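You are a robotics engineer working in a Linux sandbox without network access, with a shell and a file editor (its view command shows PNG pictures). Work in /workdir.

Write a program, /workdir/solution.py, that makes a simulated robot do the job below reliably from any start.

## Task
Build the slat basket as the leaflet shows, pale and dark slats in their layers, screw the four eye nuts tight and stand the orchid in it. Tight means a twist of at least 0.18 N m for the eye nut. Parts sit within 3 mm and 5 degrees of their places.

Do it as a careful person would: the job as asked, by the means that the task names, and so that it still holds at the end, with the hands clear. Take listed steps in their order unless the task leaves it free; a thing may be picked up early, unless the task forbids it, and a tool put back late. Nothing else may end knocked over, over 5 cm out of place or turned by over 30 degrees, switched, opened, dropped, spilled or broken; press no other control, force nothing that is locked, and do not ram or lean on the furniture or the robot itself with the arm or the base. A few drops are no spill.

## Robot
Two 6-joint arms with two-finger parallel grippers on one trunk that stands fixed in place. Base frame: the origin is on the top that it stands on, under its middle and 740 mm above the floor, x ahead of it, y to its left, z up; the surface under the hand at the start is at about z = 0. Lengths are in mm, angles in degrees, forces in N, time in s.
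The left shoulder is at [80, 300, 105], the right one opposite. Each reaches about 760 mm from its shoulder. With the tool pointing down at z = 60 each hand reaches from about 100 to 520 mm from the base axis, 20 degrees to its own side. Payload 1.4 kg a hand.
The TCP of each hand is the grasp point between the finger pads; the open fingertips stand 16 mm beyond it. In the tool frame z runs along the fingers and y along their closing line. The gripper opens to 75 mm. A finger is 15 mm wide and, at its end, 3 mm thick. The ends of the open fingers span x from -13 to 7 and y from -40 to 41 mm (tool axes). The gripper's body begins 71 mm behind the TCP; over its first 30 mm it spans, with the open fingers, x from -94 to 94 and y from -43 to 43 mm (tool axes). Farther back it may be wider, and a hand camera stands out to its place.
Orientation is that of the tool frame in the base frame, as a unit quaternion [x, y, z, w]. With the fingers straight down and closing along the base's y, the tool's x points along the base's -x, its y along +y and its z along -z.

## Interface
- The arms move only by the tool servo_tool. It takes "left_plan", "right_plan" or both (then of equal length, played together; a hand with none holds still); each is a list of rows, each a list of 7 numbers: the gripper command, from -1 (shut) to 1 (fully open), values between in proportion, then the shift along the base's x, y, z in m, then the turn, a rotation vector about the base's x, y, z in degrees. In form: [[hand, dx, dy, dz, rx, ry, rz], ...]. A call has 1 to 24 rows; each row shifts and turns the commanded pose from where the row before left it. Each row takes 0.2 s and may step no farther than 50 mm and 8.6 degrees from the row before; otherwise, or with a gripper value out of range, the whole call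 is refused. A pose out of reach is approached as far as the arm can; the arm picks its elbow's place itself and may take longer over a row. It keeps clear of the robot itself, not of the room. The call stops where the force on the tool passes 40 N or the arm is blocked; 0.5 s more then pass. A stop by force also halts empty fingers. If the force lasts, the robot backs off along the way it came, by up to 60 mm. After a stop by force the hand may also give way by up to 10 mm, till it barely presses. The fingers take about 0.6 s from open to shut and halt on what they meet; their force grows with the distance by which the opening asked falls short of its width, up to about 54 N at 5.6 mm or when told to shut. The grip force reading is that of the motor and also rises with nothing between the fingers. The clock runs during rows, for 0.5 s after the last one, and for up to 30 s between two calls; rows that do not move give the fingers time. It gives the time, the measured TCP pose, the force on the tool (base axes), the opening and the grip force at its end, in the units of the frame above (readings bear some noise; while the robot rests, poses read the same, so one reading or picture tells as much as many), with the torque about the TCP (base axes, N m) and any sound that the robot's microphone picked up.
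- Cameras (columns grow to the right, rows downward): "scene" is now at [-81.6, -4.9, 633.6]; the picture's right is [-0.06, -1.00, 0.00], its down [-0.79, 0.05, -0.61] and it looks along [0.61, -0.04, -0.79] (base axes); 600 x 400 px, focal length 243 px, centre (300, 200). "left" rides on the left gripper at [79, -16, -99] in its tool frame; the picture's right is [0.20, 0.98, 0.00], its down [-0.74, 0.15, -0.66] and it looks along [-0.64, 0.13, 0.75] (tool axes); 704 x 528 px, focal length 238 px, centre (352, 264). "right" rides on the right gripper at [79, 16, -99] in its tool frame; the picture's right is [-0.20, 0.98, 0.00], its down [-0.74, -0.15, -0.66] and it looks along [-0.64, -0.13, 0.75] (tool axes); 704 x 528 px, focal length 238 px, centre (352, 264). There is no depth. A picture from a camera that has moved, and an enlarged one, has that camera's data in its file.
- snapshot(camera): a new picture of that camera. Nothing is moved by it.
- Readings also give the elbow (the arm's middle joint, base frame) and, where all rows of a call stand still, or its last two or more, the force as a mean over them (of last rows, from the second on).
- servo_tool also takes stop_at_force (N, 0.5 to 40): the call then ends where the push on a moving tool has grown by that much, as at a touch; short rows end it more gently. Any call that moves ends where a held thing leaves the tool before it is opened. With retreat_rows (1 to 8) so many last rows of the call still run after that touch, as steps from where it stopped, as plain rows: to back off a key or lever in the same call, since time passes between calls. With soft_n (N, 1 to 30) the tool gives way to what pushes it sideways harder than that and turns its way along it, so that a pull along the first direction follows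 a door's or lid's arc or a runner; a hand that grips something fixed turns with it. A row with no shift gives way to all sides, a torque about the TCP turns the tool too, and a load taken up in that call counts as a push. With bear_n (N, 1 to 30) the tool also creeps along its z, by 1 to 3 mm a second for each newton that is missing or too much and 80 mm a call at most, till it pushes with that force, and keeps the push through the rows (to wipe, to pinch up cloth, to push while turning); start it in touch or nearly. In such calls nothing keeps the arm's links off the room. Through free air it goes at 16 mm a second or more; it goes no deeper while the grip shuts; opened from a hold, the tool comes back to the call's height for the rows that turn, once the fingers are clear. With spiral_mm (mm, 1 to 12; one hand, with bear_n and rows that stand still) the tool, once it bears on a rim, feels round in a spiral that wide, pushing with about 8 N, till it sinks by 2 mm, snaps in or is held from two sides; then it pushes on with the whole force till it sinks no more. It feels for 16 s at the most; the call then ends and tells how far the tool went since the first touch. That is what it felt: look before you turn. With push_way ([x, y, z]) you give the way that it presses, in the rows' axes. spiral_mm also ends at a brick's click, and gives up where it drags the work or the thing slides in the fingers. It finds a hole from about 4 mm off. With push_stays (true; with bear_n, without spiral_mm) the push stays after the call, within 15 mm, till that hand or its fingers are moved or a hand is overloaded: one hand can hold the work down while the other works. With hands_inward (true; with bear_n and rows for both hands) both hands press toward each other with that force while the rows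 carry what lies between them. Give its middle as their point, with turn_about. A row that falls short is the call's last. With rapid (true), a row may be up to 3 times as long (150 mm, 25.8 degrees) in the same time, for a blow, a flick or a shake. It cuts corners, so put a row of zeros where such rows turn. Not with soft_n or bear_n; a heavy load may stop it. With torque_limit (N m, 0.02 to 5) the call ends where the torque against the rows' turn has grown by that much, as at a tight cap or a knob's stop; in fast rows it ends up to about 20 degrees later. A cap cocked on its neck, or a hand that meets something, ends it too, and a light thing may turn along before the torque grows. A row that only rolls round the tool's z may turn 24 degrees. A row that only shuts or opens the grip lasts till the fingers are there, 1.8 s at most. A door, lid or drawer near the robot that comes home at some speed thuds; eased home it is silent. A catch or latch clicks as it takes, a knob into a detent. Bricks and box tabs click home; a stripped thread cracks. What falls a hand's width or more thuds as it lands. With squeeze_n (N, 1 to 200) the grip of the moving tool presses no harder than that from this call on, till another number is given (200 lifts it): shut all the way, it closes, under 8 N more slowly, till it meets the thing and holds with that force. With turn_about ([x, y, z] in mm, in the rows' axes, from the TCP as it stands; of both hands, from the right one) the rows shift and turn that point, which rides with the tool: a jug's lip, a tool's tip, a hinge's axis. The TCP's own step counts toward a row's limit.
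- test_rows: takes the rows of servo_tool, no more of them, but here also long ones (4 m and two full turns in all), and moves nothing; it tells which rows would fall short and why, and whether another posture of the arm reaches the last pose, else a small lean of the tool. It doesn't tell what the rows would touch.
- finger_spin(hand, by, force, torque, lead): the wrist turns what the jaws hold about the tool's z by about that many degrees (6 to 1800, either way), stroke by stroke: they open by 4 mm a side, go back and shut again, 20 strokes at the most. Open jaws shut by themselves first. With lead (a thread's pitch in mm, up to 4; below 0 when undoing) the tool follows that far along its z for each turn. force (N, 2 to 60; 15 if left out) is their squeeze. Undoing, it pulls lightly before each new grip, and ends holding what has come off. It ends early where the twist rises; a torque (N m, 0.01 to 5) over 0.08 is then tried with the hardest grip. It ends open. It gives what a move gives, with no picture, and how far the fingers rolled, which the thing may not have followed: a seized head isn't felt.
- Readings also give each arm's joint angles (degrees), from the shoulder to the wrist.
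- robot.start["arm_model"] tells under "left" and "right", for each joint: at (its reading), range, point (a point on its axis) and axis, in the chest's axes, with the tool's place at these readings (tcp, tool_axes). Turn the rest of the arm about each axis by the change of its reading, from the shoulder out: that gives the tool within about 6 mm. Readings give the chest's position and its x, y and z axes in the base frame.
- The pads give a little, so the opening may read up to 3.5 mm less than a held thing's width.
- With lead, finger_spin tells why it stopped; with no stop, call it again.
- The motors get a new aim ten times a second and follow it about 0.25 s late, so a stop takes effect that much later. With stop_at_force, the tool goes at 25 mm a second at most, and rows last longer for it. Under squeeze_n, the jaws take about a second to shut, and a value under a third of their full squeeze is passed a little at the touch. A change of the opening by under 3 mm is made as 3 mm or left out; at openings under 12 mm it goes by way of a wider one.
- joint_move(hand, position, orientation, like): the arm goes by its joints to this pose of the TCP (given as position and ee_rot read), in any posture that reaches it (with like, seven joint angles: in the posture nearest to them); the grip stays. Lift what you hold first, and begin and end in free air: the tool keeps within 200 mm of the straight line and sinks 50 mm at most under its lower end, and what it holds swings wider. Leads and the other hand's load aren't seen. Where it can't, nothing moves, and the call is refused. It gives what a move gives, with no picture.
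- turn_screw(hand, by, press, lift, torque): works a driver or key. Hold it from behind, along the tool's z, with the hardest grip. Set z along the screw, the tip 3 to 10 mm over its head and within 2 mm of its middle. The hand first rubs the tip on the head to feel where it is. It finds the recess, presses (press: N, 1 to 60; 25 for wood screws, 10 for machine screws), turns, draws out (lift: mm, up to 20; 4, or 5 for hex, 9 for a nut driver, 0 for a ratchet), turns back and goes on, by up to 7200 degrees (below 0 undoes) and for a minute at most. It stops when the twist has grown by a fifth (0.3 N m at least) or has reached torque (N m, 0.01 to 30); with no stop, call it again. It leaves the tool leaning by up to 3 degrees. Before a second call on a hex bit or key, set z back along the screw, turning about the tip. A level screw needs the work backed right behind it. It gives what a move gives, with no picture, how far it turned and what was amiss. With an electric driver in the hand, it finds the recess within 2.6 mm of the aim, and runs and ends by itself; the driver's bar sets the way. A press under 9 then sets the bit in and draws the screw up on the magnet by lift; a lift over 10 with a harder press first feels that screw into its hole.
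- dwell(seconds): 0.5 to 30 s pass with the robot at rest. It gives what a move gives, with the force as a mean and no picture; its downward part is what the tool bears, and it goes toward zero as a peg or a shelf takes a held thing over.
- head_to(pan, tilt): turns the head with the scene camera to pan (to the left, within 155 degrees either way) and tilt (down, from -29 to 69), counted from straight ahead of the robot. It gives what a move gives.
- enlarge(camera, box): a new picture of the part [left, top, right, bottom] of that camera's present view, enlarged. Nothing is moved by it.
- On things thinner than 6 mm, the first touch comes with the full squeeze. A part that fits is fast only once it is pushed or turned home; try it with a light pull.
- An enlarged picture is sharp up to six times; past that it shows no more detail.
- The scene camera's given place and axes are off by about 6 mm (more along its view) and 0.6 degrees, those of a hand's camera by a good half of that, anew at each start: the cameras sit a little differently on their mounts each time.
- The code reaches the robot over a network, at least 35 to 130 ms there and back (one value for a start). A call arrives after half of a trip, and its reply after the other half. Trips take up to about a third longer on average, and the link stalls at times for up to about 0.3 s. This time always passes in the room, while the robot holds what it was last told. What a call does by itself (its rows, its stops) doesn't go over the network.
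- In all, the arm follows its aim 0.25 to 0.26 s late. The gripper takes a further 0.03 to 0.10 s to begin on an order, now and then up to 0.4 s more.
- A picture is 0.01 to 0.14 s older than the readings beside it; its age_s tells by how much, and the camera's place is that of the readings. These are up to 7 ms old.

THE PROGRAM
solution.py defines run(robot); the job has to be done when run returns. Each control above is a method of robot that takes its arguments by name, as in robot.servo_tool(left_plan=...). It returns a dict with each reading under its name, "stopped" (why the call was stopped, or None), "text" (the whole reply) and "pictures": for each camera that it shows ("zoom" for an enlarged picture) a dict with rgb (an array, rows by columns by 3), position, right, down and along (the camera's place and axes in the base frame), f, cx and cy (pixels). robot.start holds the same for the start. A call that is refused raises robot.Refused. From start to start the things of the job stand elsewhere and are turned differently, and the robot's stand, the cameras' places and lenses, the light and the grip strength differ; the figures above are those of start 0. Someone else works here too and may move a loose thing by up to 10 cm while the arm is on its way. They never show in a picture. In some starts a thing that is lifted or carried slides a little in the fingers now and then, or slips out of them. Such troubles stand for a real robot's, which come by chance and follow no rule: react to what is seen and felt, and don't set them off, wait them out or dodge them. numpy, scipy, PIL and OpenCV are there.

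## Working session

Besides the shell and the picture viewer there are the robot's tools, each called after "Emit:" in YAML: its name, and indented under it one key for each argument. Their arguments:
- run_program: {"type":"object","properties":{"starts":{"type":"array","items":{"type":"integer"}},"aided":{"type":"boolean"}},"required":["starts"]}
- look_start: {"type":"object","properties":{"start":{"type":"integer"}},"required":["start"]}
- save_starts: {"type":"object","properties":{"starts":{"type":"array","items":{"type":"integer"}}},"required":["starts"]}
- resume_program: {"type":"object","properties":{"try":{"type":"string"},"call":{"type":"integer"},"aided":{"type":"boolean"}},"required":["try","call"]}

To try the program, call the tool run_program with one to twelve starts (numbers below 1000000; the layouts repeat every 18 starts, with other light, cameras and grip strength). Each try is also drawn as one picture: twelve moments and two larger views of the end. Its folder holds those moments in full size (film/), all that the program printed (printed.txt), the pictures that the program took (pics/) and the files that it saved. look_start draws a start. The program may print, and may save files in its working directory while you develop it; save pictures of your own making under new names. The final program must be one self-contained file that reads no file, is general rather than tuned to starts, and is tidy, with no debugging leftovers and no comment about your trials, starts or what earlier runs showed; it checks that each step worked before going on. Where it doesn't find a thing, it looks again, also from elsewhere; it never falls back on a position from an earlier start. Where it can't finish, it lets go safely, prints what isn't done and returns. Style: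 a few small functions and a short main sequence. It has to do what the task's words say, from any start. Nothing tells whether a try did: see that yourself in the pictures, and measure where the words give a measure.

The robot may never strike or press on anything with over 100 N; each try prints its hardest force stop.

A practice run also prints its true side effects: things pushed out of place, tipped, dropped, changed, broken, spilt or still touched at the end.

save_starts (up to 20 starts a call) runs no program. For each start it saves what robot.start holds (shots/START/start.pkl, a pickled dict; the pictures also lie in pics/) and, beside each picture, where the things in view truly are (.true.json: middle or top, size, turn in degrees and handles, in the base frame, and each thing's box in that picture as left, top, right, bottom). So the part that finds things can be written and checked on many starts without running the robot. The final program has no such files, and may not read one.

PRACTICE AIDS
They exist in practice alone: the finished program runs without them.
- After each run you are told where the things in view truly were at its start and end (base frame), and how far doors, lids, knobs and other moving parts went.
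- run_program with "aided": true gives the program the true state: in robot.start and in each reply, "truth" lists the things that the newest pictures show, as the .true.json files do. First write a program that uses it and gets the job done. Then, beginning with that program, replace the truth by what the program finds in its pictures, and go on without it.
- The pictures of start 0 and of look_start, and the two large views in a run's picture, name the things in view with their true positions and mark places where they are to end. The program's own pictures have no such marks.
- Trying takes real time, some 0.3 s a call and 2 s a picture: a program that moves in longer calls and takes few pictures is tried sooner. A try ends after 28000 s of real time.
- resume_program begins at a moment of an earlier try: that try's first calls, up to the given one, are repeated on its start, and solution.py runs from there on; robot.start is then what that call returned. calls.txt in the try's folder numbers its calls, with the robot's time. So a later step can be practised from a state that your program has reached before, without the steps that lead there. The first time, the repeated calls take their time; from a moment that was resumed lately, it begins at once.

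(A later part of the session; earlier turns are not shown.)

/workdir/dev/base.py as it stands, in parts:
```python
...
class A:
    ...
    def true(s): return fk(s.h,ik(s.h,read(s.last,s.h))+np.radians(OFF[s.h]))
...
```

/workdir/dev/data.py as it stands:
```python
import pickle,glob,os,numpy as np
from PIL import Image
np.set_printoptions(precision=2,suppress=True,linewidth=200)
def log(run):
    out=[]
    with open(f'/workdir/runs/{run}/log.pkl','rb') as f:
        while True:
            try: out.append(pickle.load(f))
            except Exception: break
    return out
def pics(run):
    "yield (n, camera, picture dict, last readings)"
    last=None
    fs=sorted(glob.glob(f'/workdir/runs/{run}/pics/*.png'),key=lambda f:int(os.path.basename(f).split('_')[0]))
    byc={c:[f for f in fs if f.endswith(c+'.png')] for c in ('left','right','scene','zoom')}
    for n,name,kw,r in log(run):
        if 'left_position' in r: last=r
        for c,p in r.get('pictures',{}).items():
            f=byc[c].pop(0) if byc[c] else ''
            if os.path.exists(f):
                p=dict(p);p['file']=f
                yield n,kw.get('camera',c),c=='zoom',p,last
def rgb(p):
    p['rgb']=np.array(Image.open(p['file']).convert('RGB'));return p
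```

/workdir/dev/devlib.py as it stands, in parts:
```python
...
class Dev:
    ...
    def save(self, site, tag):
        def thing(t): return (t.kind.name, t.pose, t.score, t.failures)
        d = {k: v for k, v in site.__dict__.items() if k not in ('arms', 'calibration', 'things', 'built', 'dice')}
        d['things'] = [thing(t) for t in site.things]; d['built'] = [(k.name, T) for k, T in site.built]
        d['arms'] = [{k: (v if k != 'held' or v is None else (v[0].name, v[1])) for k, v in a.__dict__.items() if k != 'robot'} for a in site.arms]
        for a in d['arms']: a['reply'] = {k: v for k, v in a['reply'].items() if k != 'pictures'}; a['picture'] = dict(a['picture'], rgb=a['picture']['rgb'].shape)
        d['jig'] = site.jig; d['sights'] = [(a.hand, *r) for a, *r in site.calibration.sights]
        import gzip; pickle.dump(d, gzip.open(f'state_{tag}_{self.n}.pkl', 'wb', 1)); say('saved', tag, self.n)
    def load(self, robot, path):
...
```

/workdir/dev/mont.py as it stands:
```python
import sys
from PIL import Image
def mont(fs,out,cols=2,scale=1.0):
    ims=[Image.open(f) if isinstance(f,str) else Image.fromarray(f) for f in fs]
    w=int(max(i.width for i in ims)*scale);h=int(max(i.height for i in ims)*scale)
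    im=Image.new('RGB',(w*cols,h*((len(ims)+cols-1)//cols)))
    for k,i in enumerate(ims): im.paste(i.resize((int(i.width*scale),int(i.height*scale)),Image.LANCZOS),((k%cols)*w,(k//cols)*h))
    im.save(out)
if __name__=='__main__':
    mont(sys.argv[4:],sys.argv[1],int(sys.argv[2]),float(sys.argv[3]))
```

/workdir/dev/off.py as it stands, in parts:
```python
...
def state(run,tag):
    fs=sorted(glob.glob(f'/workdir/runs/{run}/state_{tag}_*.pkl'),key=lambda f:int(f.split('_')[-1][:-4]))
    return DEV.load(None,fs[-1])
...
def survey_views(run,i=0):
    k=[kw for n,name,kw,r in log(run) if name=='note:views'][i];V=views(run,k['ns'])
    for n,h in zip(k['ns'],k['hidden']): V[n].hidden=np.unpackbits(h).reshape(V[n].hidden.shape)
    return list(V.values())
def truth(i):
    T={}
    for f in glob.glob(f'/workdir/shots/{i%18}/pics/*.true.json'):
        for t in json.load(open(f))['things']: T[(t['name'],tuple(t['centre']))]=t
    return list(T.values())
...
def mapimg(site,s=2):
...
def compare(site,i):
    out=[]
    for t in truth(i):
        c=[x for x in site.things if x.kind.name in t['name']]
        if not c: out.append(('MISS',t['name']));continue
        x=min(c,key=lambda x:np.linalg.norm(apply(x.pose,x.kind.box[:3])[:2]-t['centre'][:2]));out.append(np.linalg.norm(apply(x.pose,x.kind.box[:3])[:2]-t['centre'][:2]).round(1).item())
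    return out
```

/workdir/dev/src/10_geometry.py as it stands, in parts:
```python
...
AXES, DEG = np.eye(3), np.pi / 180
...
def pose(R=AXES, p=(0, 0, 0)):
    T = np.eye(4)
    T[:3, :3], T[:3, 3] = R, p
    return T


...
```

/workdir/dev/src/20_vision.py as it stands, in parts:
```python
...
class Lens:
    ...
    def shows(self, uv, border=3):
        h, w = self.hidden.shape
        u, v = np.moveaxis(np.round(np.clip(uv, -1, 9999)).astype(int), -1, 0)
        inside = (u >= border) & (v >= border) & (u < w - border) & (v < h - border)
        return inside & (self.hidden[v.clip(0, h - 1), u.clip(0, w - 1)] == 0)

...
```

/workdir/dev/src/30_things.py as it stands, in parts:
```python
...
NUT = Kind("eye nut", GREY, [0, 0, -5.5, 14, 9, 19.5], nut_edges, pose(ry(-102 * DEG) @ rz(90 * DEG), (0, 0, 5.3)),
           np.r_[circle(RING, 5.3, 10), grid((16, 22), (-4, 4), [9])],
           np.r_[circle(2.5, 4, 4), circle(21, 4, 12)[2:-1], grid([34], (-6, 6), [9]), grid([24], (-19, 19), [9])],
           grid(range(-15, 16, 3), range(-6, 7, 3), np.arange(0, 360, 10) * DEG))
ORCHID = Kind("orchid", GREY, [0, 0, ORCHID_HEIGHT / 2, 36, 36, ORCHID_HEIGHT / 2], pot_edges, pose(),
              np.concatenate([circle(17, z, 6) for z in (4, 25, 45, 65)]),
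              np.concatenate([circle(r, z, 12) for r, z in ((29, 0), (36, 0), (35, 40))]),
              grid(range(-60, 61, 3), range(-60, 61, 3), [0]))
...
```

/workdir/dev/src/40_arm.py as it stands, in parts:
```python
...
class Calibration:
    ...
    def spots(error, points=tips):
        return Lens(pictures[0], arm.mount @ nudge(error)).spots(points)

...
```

```bash
cd /workdir/dev; cat src/50_site.py src/60_survey.py
```

```text
# ---------------------------------------------------------------- the bench and what is on it

CELL, MAP_CORNER, MAP_SIZE = 4.0, np.array([-160.0, -1000.0]), (270, 500)
MAP = np.dstack([*np.meshgrid(*(c + CELL * np.arange(n) for c, n in zip(MAP_CORNER, MAP_SIZE)), indexing="ij"),
                 np.zeros(MAP_SIZE)])
WALL_WAYS = circle(1, 0, 120)[np.r_[-37:-22, -7:8], :2]  # the walls stand behind the bench and to its right
HEAD_POST = (shift(-80, 0, 300), np.array([0, 0, 300.0]), 55.0)


def solid(T, box, radius=0.0):
    """An obstacle: a box in the frame T, with its corners rounded."""
    return T @ shift(*box[:3]), np.maximum(np.array(box[3:6]) - radius, 0), radius


def distances(solids, P):
    """The distance from each point to the nearest of the solids."""
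    frames, halves, radii = (np.array(column) for column in zip(*solids))
    out = np.abs((P - frames[:, None, :3, 3]) @ frames[:, :3, :3]) - halves[:, None]
    return (np.linalg.norm(np.maximum(out, 0), axis=-1) + np.minimum(out.max(-1), 0) - radii[:, None]).min(0)


def large_parts(mask, least):
    """The mask without its specks and its parts under this area (mm^2)."""
    opened = cv2.morphologyEx(mask.astype(np.uint8), cv2.MORPH_OPEN, np.ones((3, 3), np.uint8))
    _, labels, stats, _ = cv2.connectedComponentsWithStats(opened)
    return (labels > 0) & (stats[labels, cv2.CC_STAT_AREA] * CELL ** 2 > least)


class Site:
    """The arms, the jig with what is built in it, the loose things and the fixed obstacles."""

    def __init__(self, robot):
        self.arms = [Arm(robot, hand) for hand in SIDE]
        self.calibration = Calibration(self.arms)
        self.things, self.built = [], []
        self.bare, self.seen = np.zeros(MAP_SIZE, bool), np.zeros(MAP_SIZE, bool)
        self.flat, self.room = np.zeros(MAP_SIZE, bool), np.full(MAP_SIZE, 999.0, np.float32)
        self.feet = np.any([np.linalg.norm(MAP[..., :2] - foot[:2], axis=-1) < 115 for foot in FOOT.values()], 0)
        self.walls = np.full(len(WALL_WAYS), 9999.0)
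        self.dice = np.random.default_rng(0)

    @property
    def jig(self):
        return self.calibration.jig

    @property
    def builder(self):
        """The arm that is nearer to the jig."""
        return min(self.arms, key=lambda arm: np.linalg.norm(arm.foot - self.jig[:3, 3]))

    def other(self, arm):
        return self.arms[arm is self.arms[0]]

    def jig_boxes(self):
        """The jig, the basket's base and the slats laid so far, in the jig's frame."""
        laid = [np.r_[T[:3, 3], np.abs(T[:3, :3]) @ SLAT[3:], kind.tone] for kind, T in self.built if kind.tone != GREY]
        return np.vstack([JIG_BOXES, *laid])

    def jig_edges(self, view, X):
        return outline(view, X, self.jig_boxes(), THREADS)

    def jig_solids(self):
        rods = [solid(self.jig, [x, y, z / 2, 3, 3, z / 2], 3) for x, y, z in RODS]
        others = [solid(self.jig @ T, kind.box) for kind, T in self.built if kind.tone == GREY]
        return [solid(self.jig, box) for box in self.jig_boxes()] + rods + others

    def arm_balls(self, arm):
        places, _, T = arm.chain(arm.joints())
        hand = balls(apply(T, [[-35, 0, -90], [-20, 0, -25], [60, 0, -100], [-44, 0, -150]]), 68)
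        return np.r_[link_balls(places), hand, balls([arm.foot - [0, 0, 55]], 75)]

    def obstacles(self, arm, but=None):
        out = [HEAD_POST, solid(shift(*arm.foot), [-20, 0, -95, 0, 0, 0], 55)]
        out += [(shift(*ball[:3]), np.zeros(3), ball[3]) for ball in self.arm_balls(self.other(arm))]
        out += [solid(t.pose, t.kind.box, 30 * (t.kind is ORCHID)) for t in self.things if t is not but]
        return out + (self.jig_solids() if self.jig is not None else [])

    def room_at(self, P):
        """The distance from points to the walls and to the tall things that stand on the bench."""
        cells = (P[None, :, 1::-1] - MAP_CORNER[::-1]) / CELL
        return np.minimum(pixels(self.room, cells)[0], (self.walls - P[:, :2] @ WALL_WAYS.T).min(1))

    def clearance(self, arm, q, opening, solids, load=None):
        """The least distance from the arm at these joint angles, with a load (kind, pose in hand), to anything."""
        places, _, T = arm.chain(q)
        hand, links = hand_balls(arm.hand, opening), link_balls(places)[3:]
        own = np.r_[np.c_[apply(T, hand[:, :3]), hand[:, 3]], links]
        over_table = 4 * (own[:, 2] - own[:, 3]).min()
        if load:
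            box = load[0].box
            skin = box[:3] + grid(*(np.linspace(-half, half, 2 + int(half / 4)) for half in box[3:]))
            own = np.r_[own, balls(apply(T @ load[1], skin), 0)]
        middle = apply(T, [-20, 0, -50])
        near = [s for s in solids if np.linalg.norm(s[0][:3, 3] - middle) < 190 + np.linalg.norm(s[1]) + s[2]]
        to_solids = min((distances(near or solids[:1], own[:, :3]) - own[:, 3]).min(),
                        (distances(solids, links[:, :3]) - links[:, 3]).min())
        return min(over_table, to_solids, (self.room_at(own[:, :3]) - own[:, 3]).min())

    def hide_robot(self, view, arm):
        for ball in self.arm_balls(self.other(arm)):
            if apply(inv(view.pose), ball[:3])[2] > 70:
                view.hide(corners(np.r_[ball[:3], np.full(3, 0.8 * ball[3])]))
        for each in self.arms:
            view.hide(corners(np.r_[each.foot[:2], 0, 55, 118, 4]))

    def hide_jig(self, view):
        for T, half, radius in self.jig_solids():
            view.hide(apply(T, corners(np.r_[0, 0, 0, half + radius])), 2)

    def chart(self, view):
        """Note where a view shows the bench bare or flat, and with that how far off the walls are at the least."""
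        uv = view.spots(MAP)
        shown = view.shows(uv) & (np.linalg.norm(MAP - view.pose[:3, 3], axis=-1) < 2.8 * view.pose[2, 3])
        like = pixels(view.like, uv)
        self.seen |= shown
        self.bare |= shown & (like[..., TABLE] > 0.7)
        self.flat |= shown & (like[..., :GREY].sum(-1) > 0.7)
        bench = large_parts(self.bare, 12000) | self.feet
        self.walls = (MAP[bench][:, :2] @ WALL_WAYS.T).max(0)

    def chart_tall_things(self):
        bench = np.argwhere(large_parts(self.bare, 12000))[:, ::-1].astype(np.int32)
        within = cv2.fillConvexPoly(np.zeros(MAP_SIZE, np.uint8), cv2.convexHull(bench), 1) > 0
        tall = large_parts(within & self.seen & ~self.flat & ~self.feet & (MAP[..., 0] > 150), 2500)
        self.room = CELL * (cv2.distanceTransform((~tall).astype(np.uint8), cv2.DIST_L2, 5)
                            - cv2.distanceTransform(tall.astype(np.uint8), cv2.DIST_L2, 5))


# ---------------------------------------------------------------- getting about

def posture(arm, azimuth, lift, tilt):
    """Joint angles that hold the hand as high as it goes with this lean of the upper arm and tilt of the tool."""
    return DEG * np.array([-SIDE[arm.hand] * azimuth, lift, 99 - tilt - lift, 81, 90, 0])


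def azimuth_of(arm, point):
    return np.arctan2(*(point - arm.foot)[1::-1]) / DEG


def check_route(site, arm, stations, solids, ends):
    """Close waypoints along the stations and their clearances, or None where the way gets too tight."""
    legs = [np.linspace(a, b, int(np.abs((b - a) * [450, 450, 450, 280, 220, 130]).max() / 14) + 2)[1:]
            for a, b in zip(stations, stations[1:])]
    waypoints, gaps = np.concatenate(legs), {}
    for k in site.dice.permutation(len(waypoints)):
        gaps[k] = site.clearance(arm, waypoints[k], arm.value("width"), solids, arm.held)
        T = arm.fk(waypoints[k])
        if gaps[k] < min(22, *(gap - 1.5 + 0.12 * apart(T, end) for gap, end in ends)):
            return None
    return waypoints, np.array([gaps[k] for k in range(len(waypoints))])


def detours(site, arm, start, goal):
    """Lists of stations from start to goal, roughly the shortest first."""
    def raised(q, share):
        return q + share * np.r_[0, (posture(arm, 0, -10, 22) - q)[1:4], 0, 0]

    yield [start, goal]
    for a, b in sorted(grid(*2 * [(0, 0.15, 0.3, 0.6, 1)]).tolist(), key=sum)[1:]:
        yield [start, raised(start, a), raised(goal, b), goal]
    for _ in range(150):
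        a, b = (raised(q, site.dice.uniform(0, 0.4)) + site.dice.normal(0, 7 * DEG, 6) for q in (start, goal))
        if min(arm.leeway(a), arm.leeway(b)) > 1:
            yield [start, a, raised(a, 0.8), raised(b, 0.8), b, goal]


def travel(site, arm, goal):
    """Take the arm to these joint angles, clear of everything and the slower the nearer things are."""
    start, solids = arm.joints(), site.obstacles(arm)
    ends = [(site.clearance(arm, q, arm.value("width"), solids, arm.held), arm.fk(q)) for q in (start, goal)]
    for stations in detours(site, arm, start, goal):
        route = check_route(site, arm, stations, solids, ends)
        if route:
            gaps = np.pad(route[1], 3, "edge")
            return arm.follow(route[0], np.clip([0.6 * gaps[k:k + 7].min() for k in range(len(route[0]))], 6, 36))
    raise Mishap(f"no clear way was found for the {arm.hand} arm")


def park(site, arm):
    goal = posture(arm, 0, -15, 20)
    if np.abs(arm.joints() - goal).max() > 4 * DEG:
        travel(site, arm, goal)


# ---------------------------------------------------------------- looking round

JIG_HULL = np.r_[corners(JIG_BOXES[0]), RODS]


def rise(site, arm):
    """Leave the start pose upward and back, before anything is known of the bench."""
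    azimuth = azimuth_of(arm, arm.chain(arm.joints())[0][4])
    arm.straight(shift(z=20) @ arm.where())
    for goal in (posture(arm, azimuth, 10, 22), posture(arm, azimuth, -15, 20), posture(arm, 0, -15, 20)):
        arm.follow(np.linspace(arm.joints(), goal, 8)[1:], 25)


def board_guesses(view):
    """Poses of the jig from the large wooden patches of a view, allowing for a camera that is some degrees off."""
    uv = view.spots(MAP)
    shown = view.shows(uv) & (np.linalg.norm(MAP - view.pose[:3, 3], axis=-1) < 2.8 * view.pose[2, 3])
    wood = cv2.blur((shown * pixels(view.tones[PALE] + view.tones[DARK], uv)).astype(np.float32), (5, 5)) > 0.6
    patches = cv2.morphologyEx(wood.astype(np.uint8), cv2.MORPH_OPEN, cv2.getStructuringElement(cv2.MORPH_ELLIPSE, (19, 19)))
    for contour in cv2.findContours(patches, cv2.RETR_EXTERNAL, cv2.CHAIN_APPROX_SIMPLE)[0]:
        middle, size, angle = cv2.minAreaRect(MAP[contour[:, 0, 1], contour[:, 0, 0], :2].astype(np.float32))
        if 140 < min(size) and max(size) < 360:
            for quarter, turn, far in grid((0, 90), (-6, 0, 6), (0.9, 1, 1.1)):
                X = inv(view.pose) @ level(*middle, 0, ((angle + quarter + 90) % 180 - 90 + turn) * DEG)
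                yield view.pose @ pose(X[:3, :3], far * X[:3, 3])


def find_jig(site, arm):
    """Look round till the jig shows, and take the arm's first bearing from it."""
    for azimuth, lift, tilt in ((25, -5, 22), (50, 5, 26), (5, -5, 22), (35, 12, 32), (65, 5, 26), (25, -15, 14)):
        travel(site, arm, posture(arm, -SIDE[arm.hand] * azimuth, lift, tilt))
        view = arm.look()
        site.hide_robot(view, arm)
        guesses = [slide(view, guess, site.jig_edges, 14) for guess in board_guesses(view)]
        if not guesses:
            continue
        fit = best_fit(view, guesses, site.jig_edges, spread(20, 6), (8, 8, 5, 4, 2))
        say("find_jig", arm.hand, azimuth, fit.share, fit.count, fit.pose[:3, 3])  #DBG
        if fit.share > 0.5:
            if site.jig is not None and np.cos(heading(fit.pose) - heading(site.jig)) < 0:
                fit.pose = fit.pose @ level(0, 0, 0, np.pi)
            view = arm.look(apply(fit.pose, JIG_HULL))
            fit = Fit(view, fit.pose, site.jig_edges, spread(10, 4), (6, 4, 3, 2))
            if fit.share > 0.55:
                return site.calibration.add(arm, fit, rounds=5)
    raise Mishap(f"the {arm.hand} hand's camera did not find the jig")


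def calibration_postures(site, arm, count):
    """Postures that differ widely, stay near the shoulder and well above the bench, and show the jig."""
    solids, options = site.obstacles(arm), []
    marks = apply(site.jig, grid(*2 * [(-100, -50, 0, 50, 100)], [10]))
    for _ in range(1500):
        swing, r, z, yaw, tilt, lean = site.dice.uniform([-8, 200, 190, -80, 5, -25], [75, 370, 300, 80, 45, 25])
        T = level(*arm.foot[:2], 0, -SIDE[arm.hand] * swing * DEG) @ pose(pointing(yaw, tilt, lean), (r, 0, z))
        q = arm.ik(T)
        if len(options) < 90 and arm.leeway(q) > 3 and q[1] > -18 * DEG:
            lens = arm.lens(T, OPEN)
            if lens.shows(lens.spots(marks), 25).mean() > 0.7 and site.clearance(arm, q, OPEN, solids) > 45:
                options.append(q)
    chosen = [arm.joints()]
    for _ in range(count if options else 0):
        chosen.append(max(options, key=lambda q: min(np.linalg.norm((q - c) * [2.5, 2, 2, 2, 1.5, 1]) for c in chosen)))
    return chosen[1:]


def calibrate(site, arm):
    """Learn the arm's errors from views of the jig, and its camera's place from the fingertips."""
    box, tip_pictures, good = arm.zoom_box(pose(), fingertips(arm), 36), [], 0
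    for q in calibration_postures(site, arm, 11):
        travel(site, arm, q)
        tip_pictures.append(arm.shoot(box))
        view = arm.look(apply(site.jig, JIG_HULL), 35 if good < 5 else 12)
        guess = slide(view, site.jig, site.jig_edges, 40 if good < 5 else 16)
        fit = Fit(view, guess, site.jig_edges, spread(10, 4), (12, 10, 8, 5, 3, 2))
        say("  cal", arm.hand, round(fit.share, 2), fit.count, twist(inv(site.jig) @ fit.pose) / [1, 1, 1, DEG, DEG, DEG])  #DBG
        if fit.share > 0.55:
            site.calibration.add(arm, fit, rounds=3)
            good += 1
    if good < 4:
        raise Mishap(f"the {arm.hand} hand's camera saw too little of the jig")
    learn_fingertips(arm, tip_pictures)
    for _ in range(3):
        site.calibration.improve()


def sweep(site, arm, stagger):
    """Views of the bench from near and from high postures, swinging only as far as it is known to be clear."""
    views, (h, w) = [], arm.picture["rgb"].shape[:2]
    far_part = np.array([[0.24 * w, 0.06 * h], [0.76 * w, 0.58 * h]])
    outward = SIDE[arm.hand] * np.array([0, 25, 50, 75, 100, -25, -50, -72]) + stagger
    for k, azimuth in enumerate(outward):
        for lift, tilt, part in ((-15, 13, None), (8, 30, far_part))[k % 2 * (k < 5):]:
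            q = posture(arm, azimuth, lift, tilt)
            if k == 0 or site.clearance(arm, q, OPEN, site.obstacles(arm)) > 20:
                travel(site, arm, q)
                points = None if part is None else arm.lens(arm.where(), OPEN).ground(part, 0)
                views.append(arm.look(points, 0))
                site.hide_robot(views[-1], arm)
                site.hide_jig(views[-1])
                site.chart(views[-1])
    return views


def merged(things):
    """The things without those that clash with one that was seen better."""
    kept = []
    for thing in sorted(things, key=lambda t: -t.score):
        if not any(other.clashes(thing) or thing.clashes(other) for other in kept):
            kept.append(thing)
    return kept


def survey(site, stagger=0):
    """Look over the whole bench with both hands, and list the loose things anew."""
    views = []
    for arm in site.arms:
        park(site, site.other(arm))
        views += sweep(site, arm, stagger)
    DEV.keep("views", views)  #DBG
    take_stock(site, views)


def take_stock(site, views):
    found = [thing for view in views for kind in (*SLATS.values(), NUT, ORCHID)
             for thing in sightings(view, kind, view.pose[:2, 3], 700)]
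    site.things = merged([t for t in found if (site.walls - WALL_WAYS @ t.pose[:2, 3]).min() > 0])
    site.seen[:] = False
    for view in views:
        for thing in site.things:
            view.hide(apply(thing.pose, corners(thing.kind.box)), 8)
        site.chart(view)
    site.chart_tall_things()
```

```bash
cd /workdir/dev; cat devlib.py m1.py off.py mk.py; ls /workdir /workdir/*/ | head -80
```

```text
import pickle, time as _time, os, traceback
np.set_printoptions(precision=2, suppress=True, linewidth=200)
class Dev:
    """development recorder"""
    n = 0; pics = 0; t = 0.0; f = None
    def wrap(self, robot):
        self._r = robot; self.start = robot.start; self.Refused = robot.Refused
        self.f = open('log.pkl', 'wb'); self.put('start', {}, robot.start); self.out = open('say.txt', 'w'); self.t0 = _time.time()
        return self
    def put(self, name, kw, r):
        d = {k: v for k, v in r.items() if k != 'pictures'}
        d['pictures'] = {c: {k: v for k, v in p.items() if k != 'rgb'} for c, p in r.get('pictures', {}).items()}
        self.t = r.get('time', self.t)
        if self.f: pickle.dump((self.n, name, kw, d), self.f); self.f.flush()
    def view(self, arm, view):
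        view.n = self.n
        self.put('note:view', dict(hand=arm.hand, pose=view.pose, tool=arm.where(), tint=arm.tint, width=float(arm.value('width')), margin=arm.mask_margin), {})
    def note(self, name, **kw): self.put('note:' + name, kw, {})
    def tips(self, arm, bright, found):
        im = np.repeat(np.clip(bright, 0, 255)[..., None], 3, 2).astype(np.uint8)
        for p in found: cv2.circle(im, tuple(np.round(p).astype(int).tolist()), 2, (0, 0, 255), -1)
        cv2.imwrite(f'tips_{arm.hand}.jpg', im)
    def keep(self, name, views): self.note(name, ns=[v.n for v in views], hidden=[np.packbits(v.hidden) for v in views])
    def save(self, site, tag):
        def thing(t): return (t.kind.name, t.pose, t.score, t.failures)
        d = {k: v for k, v in site.__dict__.items() if k not in ('arms', 'calibration', 'things', 'built', 'dice')}
        d['things'] = [thing(t) for t in site.things]; d['built'] = [(k.name, T) for k, T in site.built]
        d['arms'] = [{k: (v if k != 'held' or v is None else (v[0].name, v[1])) for k, v in a.__dict__.items() if k != 'robot'} for a in site.arms]
        for a in d['arms']: a['reply'] = {k: v for k, v in a['reply'].items() if k != 'pictures'}; a['picture'] = dict(a['picture'], rgb=a['picture']['rgb'].shape)
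        d['jig'] = site.jig; d['sights'] = [(a.hand, *r) for a, *r in site.calibration.sights]
        import gzip; pickle.dump(d, gzip.open(f'state_{tag}_{self.n}.pkl', 'wb', 1)); say('saved', tag, self.n)
    def load(self, robot, path):
        import gzip; d = pickle.load(gzip.open(path, 'rb')); kinds = {k.name: k for k in (*SLATS.values(), NUT, ORCHID)}
        site = Site.__new__(Site); site.arms = []
        for a in d.pop('arms'):
            arm = Arm.__new__(Arm); arm.__dict__.update(a); arm.robot = robot; arm.picture['rgb'] = np.zeros(arm.picture['rgb'], np.uint8); site.arms.append(arm)
            if arm.held: arm.held = (kinds[arm.held[0]], arm.held[1])
        by = {a.hand: a for a in site.arms}
        site.calibration = Calibration(site.arms); site.calibration.jig = d.pop('jig'); site.calibration.sights = [(by[h], *r) for h, *r in d.pop('sights')]
        site.things = []
        for k, T, s, f in d.pop('things'): site.things.append(Thing(kinds[k], T, s)); site.things[-1].failures = f
        site.built = [(kinds[k], T) for k, T in d.pop('built')]; site.dice = np.random.default_rng(1); site.__dict__.update(d)
        return site
    def __getattr__(self, name):
        if name.startswith('_') or name == 'out': raise AttributeError(name)
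        fn = getattr(self._r, name)
        def call(**kw):
            self.n += 1
            r = fn(**kw); self.put(name, kw, r); return r
        return call
DEV = Dev()
def say(*a):
    s = ' '.join(str(round(float(x), 2)) if isinstance(x, (float, np.floating)) else str(x) for x in a)
    if hasattr(DEV, 'out'): print(f'[{DEV.n} {DEV.t:.0f}s {_time.time() - DEV.t0:.0f}r]', s, file=DEV.out, flush=True)
    else: print(s)
def run(robot):
    robot = DEV.wrap(robot); site = Site(robot)
    try:
        for arm in site.arms: rise(site, arm)
        for arm in site.arms:
            park(site, site.other(arm)); find_jig(site, arm); calibrate(site, arm)
        for arm in site.arms: say(arm.hand, arm.errors)
        say(site.jig[:2, 3], heading(site.jig) / DEG)
        survey(site)
        for arm in site.arms: park(site, arm)
        DEV.save(site, 'survey')
        print([sum(t.kind is k for t in site.things) for k in (*SLATS.values(), NUT, ORCHID)])
    except Exception:
        say(traceback.format_exc()); print(traceback.format_exc()[-300:])
"""offline helpers"""
import sys; sys.path.insert(0,'/workdir/dev')
import mk, glob, json, time
from PIL import Image
exec(mk.lib())
from data import log, pics
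from mont import mont
def R(run): return run if '_' in str(run) else os.path.basename(glob.glob(f'/workdir/runs/{int(run):03d}_*')[0])
def state(run,tag):
    fs=sorted(glob.glob(f'/workdir/runs/{run}/state_{tag}_*.pkl'),key=lambda f:int(f.split('_')[-1][:-4]))
    return DEV.load(None,fs[-1])
def views(run,ns=None):
    L=log(run);notes={n:kw for n,name,kw,r in L if name=='note:view'};out={}
    for n,c,z,p,r in pics(run):
        if n in notes and (ns is None or n in ns):
            k=notes[n];p['rgb']=np.array(Image.open(p['file']).convert('RGB'));v=View(p,k['pose'],k['tint']);v.n=n;v.tool=k['tool'];v.hand=k['hand'];v.width=k['width']
            for hull in hand_hulls(k['width']): v.hide(apply(k['tool'],hull),k['margin'])
            out[n]=v
    return out
def survey_views(run,i=0):
    k=[kw for n,name,kw,r in log(run) if name=='note:views'][i];V=views(run,k['ns'])
    for n,h in zip(k['ns'],k['hidden']): V[n].hidden=np.unpackbits(h).reshape(V[n].hidden.shape)
    return list(V.values())
def truth(i):
    T={}
    for f in glob.glob(f'/workdir/shots/{i%18}/pics/*.true.json'):
        for t in json.load(open(f))['things']: T[(t['name'],tuple(t['centre']))]=t
    return list(T.values())
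def overlay(v,items=(),s=1,gamma=.75,hid=True):
    im=cv2.resize((255*(v.rgb/255)**gamma).astype(np.uint8),None,fx=s,fy=s,interpolation=cv2.INTER_CUBIC)
    if hid: cv2.drawContours(im,cv2.findContours(cv2.resize(v.hidden,None,fx=s,fy=s),cv2.RETR_LIST,cv2.CHAIN_APPROX_NONE)[0],-1,(0,200,255),1)
    for T,edges in items:
        X=inv(v.pose)@T;rims=edges(v,X)[0]
        for u,w in v.project(apply(X,rims[:,0])): cv2.circle(im,(int(((u+.5)*s-.5)*8),int(((w+.5)*s-.5)*8)),7,(255,0,255),-1,cv2.LINE_AA,3)
    return im
def mapimg(site,s=2):
    im=np.zeros(MAP_SIZE+(3,),np.uint8);im[site.seen]=(130,130,130);im[site.flat]=(200,170,110);im[site.bare]=(70,110,80);im[site.room<0]=(200,60,60)
    out=(site.walls-MAP[...,:2]@WALL_WAYS.T).min(-1)<0;im[out]=im[out]//2+np.array([0,0,100],np.uint8)
    im=cv2.resize(im,None,fx=s,fy=s,interpolation=cv2.INTER_NEAREST)
    col={'pale slat':(255,255,0),'dark slat':(255,120,0),'eye nut':(0,255,255),'orchid':(255,0,255)}
    def box(T,b,c): cv2.polylines(im,[cv2.convexHull((((apply(T,corners(b))[:,:2]-MAP_CORNER)/CELL+.5)*s)[:,::-1].astype(np.int32))],True,c,1)
    for t in site.things: box(t.pose,t.kind.box,col[t.kind.name])
    box(site.jig,JIG_BOXES[0],(255,255,255))
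    return np.ascontiguousarray(im[::-1,::-1])
def compare(site,i):
    out=[]
    for t in truth(i):
        c=[x for x in site.things if x.kind.name in t['name']]
        if not c: out.append(('MISS',t['name']));continue
        x=min(c,key=lambda x:np.linalg.norm(apply(x.pose,x.kind.box[:3])[:2]-t['centre'][:2]));out.append(np.linalg.norm(apply(x.pose,x.kind.box[:3])[:2]-t['centre'][:2]).round(1).item())
    return out
"""mk.py [main.py | --final | --lib]: build solution.py"""
import sys,glob,re,os
here=os.path.dirname(os.path.abspath(__file__))
def source(with_main=True):
    return ''.join(open(f).read() for f in sorted(glob.glob(here+'/src/*.py')) if with_main or 'main' not in f)
def lib(): return source(False)+open(here+'/devlib.py').read()
if __name__=='__main__':
    a=sys.argv[1] if len(sys.argv)>1 else ''
    if a=='--final': s=''.join(l for l in source().splitlines(True) if not l.rstrip().endswith('#DBG'))
    else: s=source()+open(here+'/devlib.py').read()+(open(a).read() if a else '')
    compile(s,'solution.py','exec');open('/workdir/solution.py','w').write(s);print(len(s.splitlines()),'lines')
/workdir:
dev
pics
runs
shots
solution.py
start0

/workdir/dev/:
armfit.py
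ba.py
base.py
data.py
devlib.py
e1.py
e2.py
e3.py
e4.py
fits.pkl
fits2.pkl
gt.py
gt2.py
jig.py
kin.py
m1.py
mk.py
mont.py
off.py
p.npy
rec.py
src
t.py
t2.py
vis.py

/workdir/pics/:

/workdir/runs/:
002_start1
003_start0
004_start2
005_start0
006_start0
006_start18
006_start7
007_start0
008_start0
009_start0
010_start0
011_start2
011_start4
011_start7
012_start0
012_start13
012_start2
012_start4
012_start7
012_start8

/workdir/shots/:
0
1
10
11
12
13
14
15
16
17
2
3
4
5
6
7
8
9

/workdir/start0/:
```

View /workdir/start0/pics/000_scene.png

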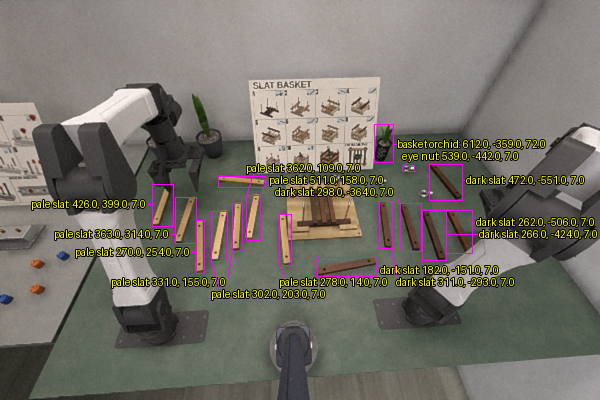

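```bash
cd /workdir/dev; cat > /tmp/a.py <<'E'
import sys; sys.path.insert(0,'/workdir/dev')
from off import *
ims=[]
for i in (0,7,2,4,13,8):
    s=state(f'012_start{i}','survey')
    print(i, compare(s,i))
    print('   ',[(t.kind.name[:3],t.pose[:2,3].round().tolist(),round(t.score,2)) for t in s.things if t.kind in (NUT,ORCHID)])
    ims.append(mapimg(s,1))
Image.fromarray(np.vstack([np.hstack(ims[:3]),np.hstack(ims[3:])])).save('/tmp/maps.png')
E
python3 /tmp/a.py; cat /workdir/runs/012_start2/say.txt | head -60; python3 -c "
import json;d=json.load(open('/workdir/shots/0/pics/000_scene.true.json'));print(json.dumps(d)[:2500])"
```

```text
0 [9.0, 8.8, 9.4, 7.9, 9.8, 10.5, 11.3, 11.3, 8.3, 7.5, 7.9, 9.8, 9.6, 10.9, 12.7, 10.7]
    [('eye', [469.0, -332.0], np.float64(0.69)), ('eye', [412.0, -455.0], np.float64(0.63)), ('eye', [499.0, -165.0], np.float64(0.52)), ('eye', [530.0, -435.0], np.float64(0.49)), ('orc', [600.0, -356.0], np.float64(0.47))]
7 [6.7, 7.6, 8.5, 9.0, 5.5, 3.7, 5.3, 3.6, 9.3, 10.0, 8.9, 7.6, 5.4, 8.4, 13.3, 5.4]
    [('eye', [500.0, 42.0], np.float64(0.56)), ('eye', [535.0, -104.0], np.float64(0.54)), ('eye', [571.0, -211.0], np.float64(0.54)), ('orc', [363.0, -298.0], np.float64(0.49)), ('eye', [392.0, -167.0], np.float64(0.48)), ('eye', [693.0, 130.0], np.float64(0.38))]
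2 [12.5, 10.3, 9.7, 7.8, 14.0, 13.5, 13.8, 14.2, 9.3, 11.1, 10.0, 9.3, 14.0, 17.8, 13.4, 14.8]
    [('eye', [415.0, -278.0], np.float64(0.42)), ('eye', [464.0, -338.0], np.float64(0.4)), ('orc', [501.0, -504.0], np.float64(0.36)), ('eye', [252.0, -136.0], np.float64(0.36)), ('eye', [697.0, -294.0], np.float64(0.3)), ('eye', [660.0, -202.0], np.float64(0.27)), ('orc', [575.0, -327.0], np.float64(0.26)), ('orc', [570.0, 52.0], np.float64(0.23))]
4 [6.2, 6.8, 9.2, 7.6, 5.2, 7.6, 5.3, 6.3, 7.8, 7.0, 8.3, 7.5, 8.6, 6.2, 7.3, 10.8]
    [('eye', [609.0, -463.0], np.float64(0.47)), ('eye', [496.0, -384.0], np.float64(0.39)), ('eye', [674.0, -259.0], np.float64(0.36)), ('eye', [497.0, -271.0], np.float64(0.33)), ('orc', [562.0, -598.0], np.float64(0.3)), ('eye', [399.0, -678.0], np.float64(0.29))]
13 [9.6, 5.8, 4.9, 7.6, 6.0, 6.1, 3.9, 6.4, 7.0, 9.6, 9.0, 12.5, 6.4, 10.4, 10.3, 8.0]
    [('eye', [442.0, -609.0], np.float64(0.51)), ('orc', [605.0, -467.0], np.float64(0.46)), ('eye', [631.0, -583.0], np.float64(0.43)), ('eye', [574.0, -578.0], np.float64(0.41)), ('eye', [514.0, -541.0], np.float64(0.29)), ('eye', [688.0, -391.0], np.float64(0.25)), ('eye', [602.0, -375.0], np.float64(0.25))]
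8 [8.7, 9.2, 7.0, 8.6, 6.1, 6.2, 5.9, 3.8, 10.4, 8.6, 8.6, 7.8, 4.7, 7.0, 460.5, 105.6]
    [('eye', [519.0, -92.0], np.float64(0.49)), ('eye', [554.0, -423.0], np.float64(0.46)), ('eye', [618.0, -446.0], np.float64(0.35)), ('eye', [700.0, -253.0], np.float64(0.33)), ('orc', [577.0, -295.0], np.float64(0.31))]
[10 18s 8r] find_jig left 25 0.76 312 [ 380.44 -170.84   15.69]
[14 22s 11r]   cal left 0.76 344 [ 4.8  -0.89  2.89 -0.14  0.27  0.47]
[17 26s 13r]   cal left 0.72 303 [ 0.17 -1.46  0.76 -0.05  0.28  0.13]
[20 30s 15r]   cal left 0.87 380 [-1.2  -0.96  1.43  0.17 -0.07  0.  ]
[23 35s 17r]   cal left 0.83 302 [-4.26 -0.94 -0.75 -0.2   0.56 -0.16]
[26 37s 19r]   cal left 0.78 413 [ 1.7   2.1  -0.04 -0.04 -0.04  0.03]
[29 41s 21r]   cal left 0.8 320 [-0.29 -0.36  0.15 -0.06  0.03 -0.11]
[32 43s 22r]   cal left 0.81 334 [-2.14 -0.22 -0.84  0.21  0.12 -0.07]
[35 46s 24r]   cal left 0.92 282 [-0.29  0.32 -0.03  0.07 -0.07 -0.03]
[38 48s 26r]   cal left 0.83 376 [ 0.63  0.77  0.11 -0.05 -0.03  0.12]
[41 52s 28r]   cal left 0.81 409 [ 0.91  0.64 -0.14 -0.01 -0.01  0.21]
[44 55s 30r]   cal left 0.91 245 [-0.69  0.15 -0.05 -0.04  0.01  0.  ]
[44 55s 30r] tips left [ 0.78  3.66 -0.68] [ 0.31  2.61 -2.92] 2.23
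[47 59s 34r] find_jig right 25 0.88 399 [ 349.43 -186.41  -21.53]
[51 64s 37r]   cal right 0.87 294 [ 4.08 -0.06  0.63 -0.36  0.56 -0.16]
[54 69s 40r]   cal right 0.78 324 [1.13 0.13 0.66 0.61 0.58 0.07]
[57 72s 42r]   cal right 0.86 448 [ 3.    0.96  2.15 -0.07 -0.45  0.06]
[60 77s 44r]   cal right 0.88 421 [-0.7  -2.64 -0.51 -0.23 -0.14 -0.13]
[63 80s 46r]   cal right 0.91 451 [-0.45  0.49 -0.38 -0.01  0.03  0.27]
[66 83s 48r]   cal right 0.88 381 [ 0.83  1.04  0.18  0.36  0.09 -0.1 ]
[69 86s 50r]   cal right 0.92 458 [ 0.04  0.51 -0.23  0.1  -0.12  0.22]
[72 88s 52r]   cal right 0.85 432 [-0.18  0.17 -0.32 -0.07 -0.16  0.2 ]
[75 91s 53r]   cal right 0.85 450 [-0.46 -0.01  0.24  0.16  0.18 -0.14]
[78 94s 55r]   cal right 0.88 453 [ 2.63 -4.56  1.46 -0.41 -0.22  0.05]
[81 96s 57r]   cal right 0.9 452 [-0.98 -0.06  0.1   0.03  0.21 -0.11]
[81 96s 57r] tips right [-0.55  1.47  2.66] [-0.04  1.03 -0.08] 0.6
[81 96s 57r] left [ 0.37  0.19  0.51  1.6   2.16 -0.99  0.    0.09  0.05  0.41  1.08  0.    0.    0.    0.    0.15  0.01  0.01 17.51  0.02 -2.57  0.   -0.02 -0.    0.24  4.03 -2.05  0.01  0.   -0.  ]
[81 96s 57r] right [  0.6   -0.11   0.22  -7.92  -0.5    1.64   0.     0.03   0.08   0.54   1.01   0.     0.    -0.     0.     0.13  -0.02   0.03 -17.51  -0.02   2.94  -0.01  -0.01   0.    -0.11   2.28   1.04   0.01
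  -0.     0.  ]
[81 96s 57r] [ 388.51 -148.99] 0.43
[140 186s 132r] saved survey 140
{"time_s": 0.0, "things": [{"name": "pale slat", "centre": [278.0, 14.0, 7.0], "size": [160.0, 18.0, 14.0], "yaw": 4.0, "tilt": 0, "foot_top_z": [0.0, 14.0], "box": [279, 214, 291, 265]}, {"name": "pale slat", "centre": [362.0, 109.0, 7.0], "size": [160.0, 18.0, 14.0], "yaw": -6.0, "tilt": 0, "foot_top_z": [0.0, 14.0], "box": [246, 195, 260, 240]}, {"name": "pale slat", "centre": [331.0, 155.0, 7.0], "size": [160.0, 18.0, 14.0], "yaw": 2.0, "tilt": 0, "foot_top_z": [0.0, 14.0], "box": [232, 203, 242, 251]}, {"name": "pale slat", "centre": [302.0, 203.0, 7.0], "size": [160.0, 18.0, 14.0], "yaw": 179.0, "tilt": 0, "foot_top_z": [0.0, 14.0], "box": [211, 211, 227, 261]}, {"name": "dark slat", "centre": [182.0, -151.0, 7.0], "size": [160.0, 18.0, 14.0], "yaw": -82.0, "tilt": 0, "foot_top_z": [0.0, 14.0], "box": [317, 257, 376, 276]}, {"name": "dark slat", "centre": [311.0, -293.0, 7.0], "size": [160.0, 18.0, 14.0], "yaw": -9.0, "tilt": 0, "foot_top_z": [0.0, 14.0], "box": [379, 201, 392, 248]}, {"name": "dark slat", "centre": [298.0, -364.0, 7.0], "size": [160.0, 18.0, 14.0], "yaw": -5.0, "tilt": 0, "foot_top_z": [0.0, 14.0], "box": [400, 203, 421, 251]}, {"name": "dark slat", "centre": [266.0, -424.0, 7.0], "size": [160.0, 18.0, 14.0], "yaw": -5.0, "tilt": 0, "foot_top_z": [0.0, 14.0], "box": [422, 210, 446, 260]}, {"name": "pale slat", "centre": [270.0, 254.0, 7.0], "size": [160.0, 18.0, 14.0], "yaw": 10.0, "tilt": 0, "foot_top_z": [0.0, 14.0], "box": [196, 220, 204, 273]}, {"name": "pale slat", "centre": [363.0, 314.0, 7.0], "size": [160.0, 18.0, 14.0], "yaw": -3.0, "tilt": 0, "foot_top_z": [0.0, 14.0], "box": [175, 197, 196, 243]}, {"name": "pale slat", "centre": [426.0, 399.0, 7.0], "size":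 [160.0, 18.0, 14.0], "yaw": 1.0, "tilt": 0, "foot_top_z": [0.0, 14.0], "box": [152, 184, 173, 226]}, {"name": "pale slat", "centre": [511.0, 158.0, 7.0], "size": [160.0, 18.0, 14.0], "yaw": -101.0, "tilt": 0, "foot_top_z": [0.0, 14.0], "box": [218, 176, 265, 187]}, {"name": "dark slat", "centre": [262.0, -506.0, 7.0], "size": [160.0, 18.0, 14.0], "yaw": 178.0, "tilt": 0, "foot_top_z": [0.0, 14.0], "box": [446, 210, 472, 253]}, {"name": "dark slat", "centre": [472.0, -551.0, 7.0], "size": [160.0, 18.0, 14.0], "yaw": 10.0, "tilt": 0, "foot_top_z": [0.0, 14.0], "box": [429, 164, 462, 200]}, {"name": "basket orchid", "centre": [612.0, -359.0, 72.0], "size": [79.0, 52.0, 144.0], "yaw": -1.0, "tilt": 0, "foot_top_z": [0.0, 144.0], "box": [374, 124, 393, 162]}, {"name": "eye 
```

View /tmp/maps.png

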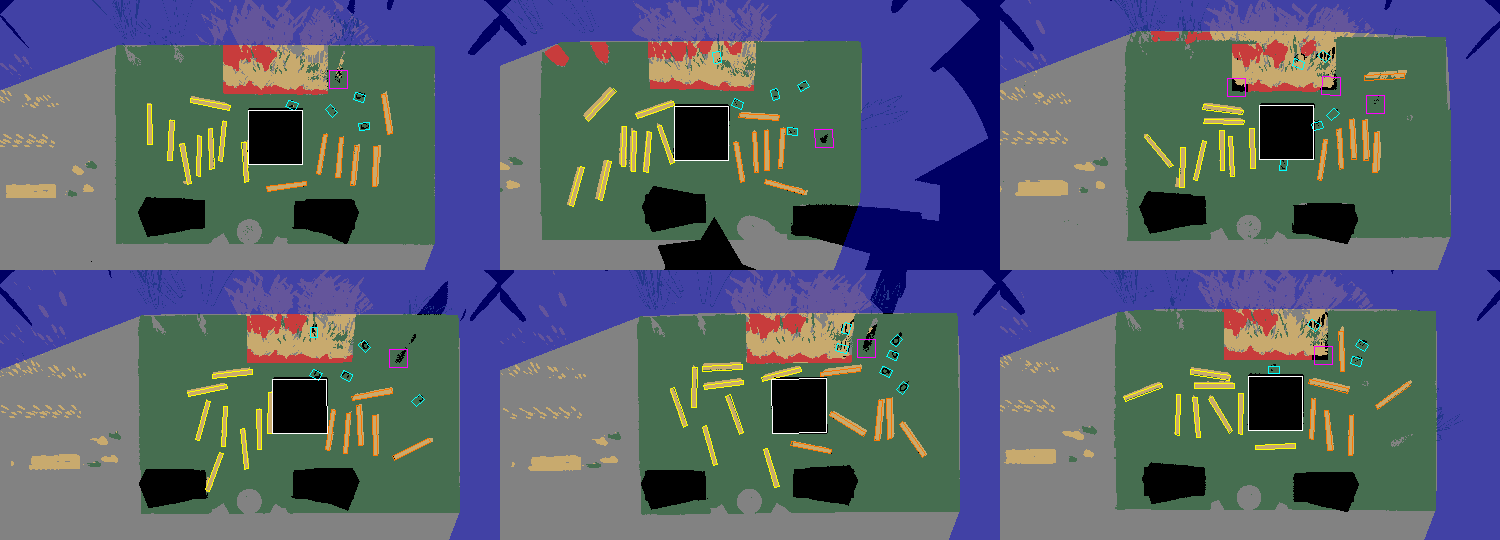

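```bash
cd /workdir/dev; cat mont.py data.py; cat > /tmp/a.py <<'E'
import sys; sys.path.insert(0,'/workdir/dev')
from off import *
for i in (0,7,2,4,13,8):
    s=state(f'012_start{i}','survey')
    A=[];B=[]
    for t in truth(i):
        if 'slat' in t['name'] and 'basket' not in t['name']:
            x=min([x for x in s.things if x.kind.name in t['name']],key=lambda x:np.linalg.norm(x.pose[:2,3]-t['centre'][:2]))
            A.append(x.pose[0,3]+1j*x.pose[1,3]);B.append(t['centre'][0]+1j*t['centre'][1])
    A=np.array(A);B=np.array(B);a=A-A.mean();b=B-B.mean();k=(a.conj()*b).sum()/(a.conj()*a).sum()
    print(i,np.round(B.mean()-A.mean(),1),round(abs(k),4),round(np.angle(k)/DEG,2),np.abs(a*k/abs(k)-b).round(1))
    print([ (t['name'],t['centre'],t['yaw']) for t in truth(i) if 'slat' not in t['name'] or 'basket' in t['name']])
E
python3 /tmp/a.py
```

```text
import sys
from PIL import Image
def mont(fs,out,cols=2,scale=1.0):
    ims=[Image.open(f) if isinstance(f,str) else Image.fromarray(f) for f in fs]
    w=int(max(i.width for i in ims)*scale);h=int(max(i.height for i in ims)*scale)
    im=Image.new('RGB',(w*cols,h*((len(ims)+cols-1)//cols)))
    for k,i in enumerate(ims): im.paste(i.resize((int(i.width*scale),int(i.height*scale)),Image.LANCZOS),((k%cols)*w,(k//cols)*h))
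    im.save(out)
if __name__=='__main__':
    mont(sys.argv[4:],sys.argv[1],int(sys.argv[2]),float(sys.argv[3]))
import pickle,glob,os,numpy as np
from PIL import Image
np.set_printoptions(precision=2,suppress=True,linewidth=200)
def log(run):
    out=[]
    with open(f'/workdir/runs/{run}/log.pkl','rb') as f:
        while True:
            try: out.append(pickle.load(f))
            except Exception: break
    return out
def pics(run):
    "yield (n, camera, picture dict, last readings)"
    last=None
    fs=sorted(glob.glob(f'/workdir/runs/{run}/pics/*.png'),key=lambda f:int(os.path.basename(f).split('_')[0]))
    byc={c:[f for f in fs if f.endswith(c+'.png')] for c in ('left','right','scene','zoom')}
    for n,name,kw,r in log(run):
        if 'left_position' in r: last=r
        for c,p in r.get('pictures',{}).items():
            f=byc[c].pop(0) if byc[c] else ''
            if os.path.exists(f):
                p=dict(p);p['file']=f
                yield n,kw.get('camera',c),c=='zoom',p,last
def rgb(p):
    p['rgb']=np.array(Image.open(p['file']).convert('RGB'));return p
0 (9.2-1.1j) 1.0044 0.19 [1.3 2.8 2.8 1.5 0.9 1.4 2.1 1.9 0.1 1.1 1.5 1.9 2.3 2. ]
[('basket orchid', [612.0, -359.0, 72.0], -1.0), ('eye nut', [539.0, -442.0, 7.0], 162.0)]
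7 (-6.3+2.9j) 1.0046 0.23 [0.7 0.6 1.  1.1 0.8 2.3 0.5 2.4 2.6 2.2 3.3 0.1 1.6 4.4]
[('basket orchid', [353.0, -289.0, 72.0], 89.0), ('eye nut', [387.0, -171.0, 7.0], 160.0)]
2 (-10.5-5.6j) 1.0005 -0.48 [1.6 1.2 1.3 0.8 1.7 0.3 0.5 0.6 0.2 2.6 1.2 2.6 1.1 1.7]
[('basket orchid', [492.0, -514.0, 72.0], -10.0), ('eye nut', [404.0, -284.0, 7.0], 96.0)]
4 (6-3.4j) 1.0039 -0.19 [1.1 0.6 1.5 1.8 1.6 1.4 1.4 0.6 1.7 0.8 1.1 2.1 4.1 0.3]
[('basket orchid', [566.0, -604.0, 72.0], -79.0), ('eye nut', [406.0, -678.0, 7.0], -16.0)]
13 (4.7-5.1j) 1.0038 -0.53 [1.5 1.3 3.4 2.7 1.2 1.  0.7 1.5 1.9 2.3 1.7 2.8 1.5 3.3]
[('basket orchid', [610.0, -476.0, 72.0], -7.0), ('eye nut', [576.0, -581.0, 7.0], -1.0)]
8 (-7.2+0j) 1.003 0.28 [1.6 1.5 1.1 1.5 2.4 1.5 0.5 1.1 1.4 1.6 2.4 1.5 0.8 2.1]
[('basket orchid', [216.0, -581.0, 72.0], -156.0), ('eye nut', [451.0, -458.0, 7.0], 32.0)]
```

```bash
cd /workdir/dev; cat > /tmp/a.py <<'E'
import sys; sys.path.insert(0,'/workdir/dev')
from off import *
ims=[]
for i,p in ((0,(600,-356)),(8,(223,-581)),(4,(562,-598)),(0,(690,300)),(7,(690,600))):
    V=survey_views(f'012_start{i}')
    c=[]
    for v in V:
        P=np.array([[p[0],p[1],0],[p[0],p[1],150.]]);uv=v.spots(P)
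        if v.shows(uv).all(): c.append((np.linalg.norm(uv[0]-uv[1]),v,uv))
    c.sort(key=lambda x:-x[0]);print(i,len(c),[round(x[0]) for x in c])
    for L,v,uv in (c+c+c+c)[:4]:
        m=uv.mean(0);h=max(L*0.9,40)
        M=np.array([[300/2/h,0,150-m[0]*150/h],[0,300/2/h,150-m[1]*150/h]])
        ims.append(cv2.warpAffine((255*(v.rgb/255)**.8).astype(np.uint8),M,(300,300),flags=cv2.INTER_CUBIC))
mont(ims,'/tmp/m.png',4)
E
python3 /tmp/a.py
```

```text
0 3 [171, 149, 119]
8 3 [150, 91, 68]
4 4 [161, 141, 111, 71]
0 6 [141, 133, 105, 101, 94, 93]
7 5 [144, 127, 120, 88, 74]
```

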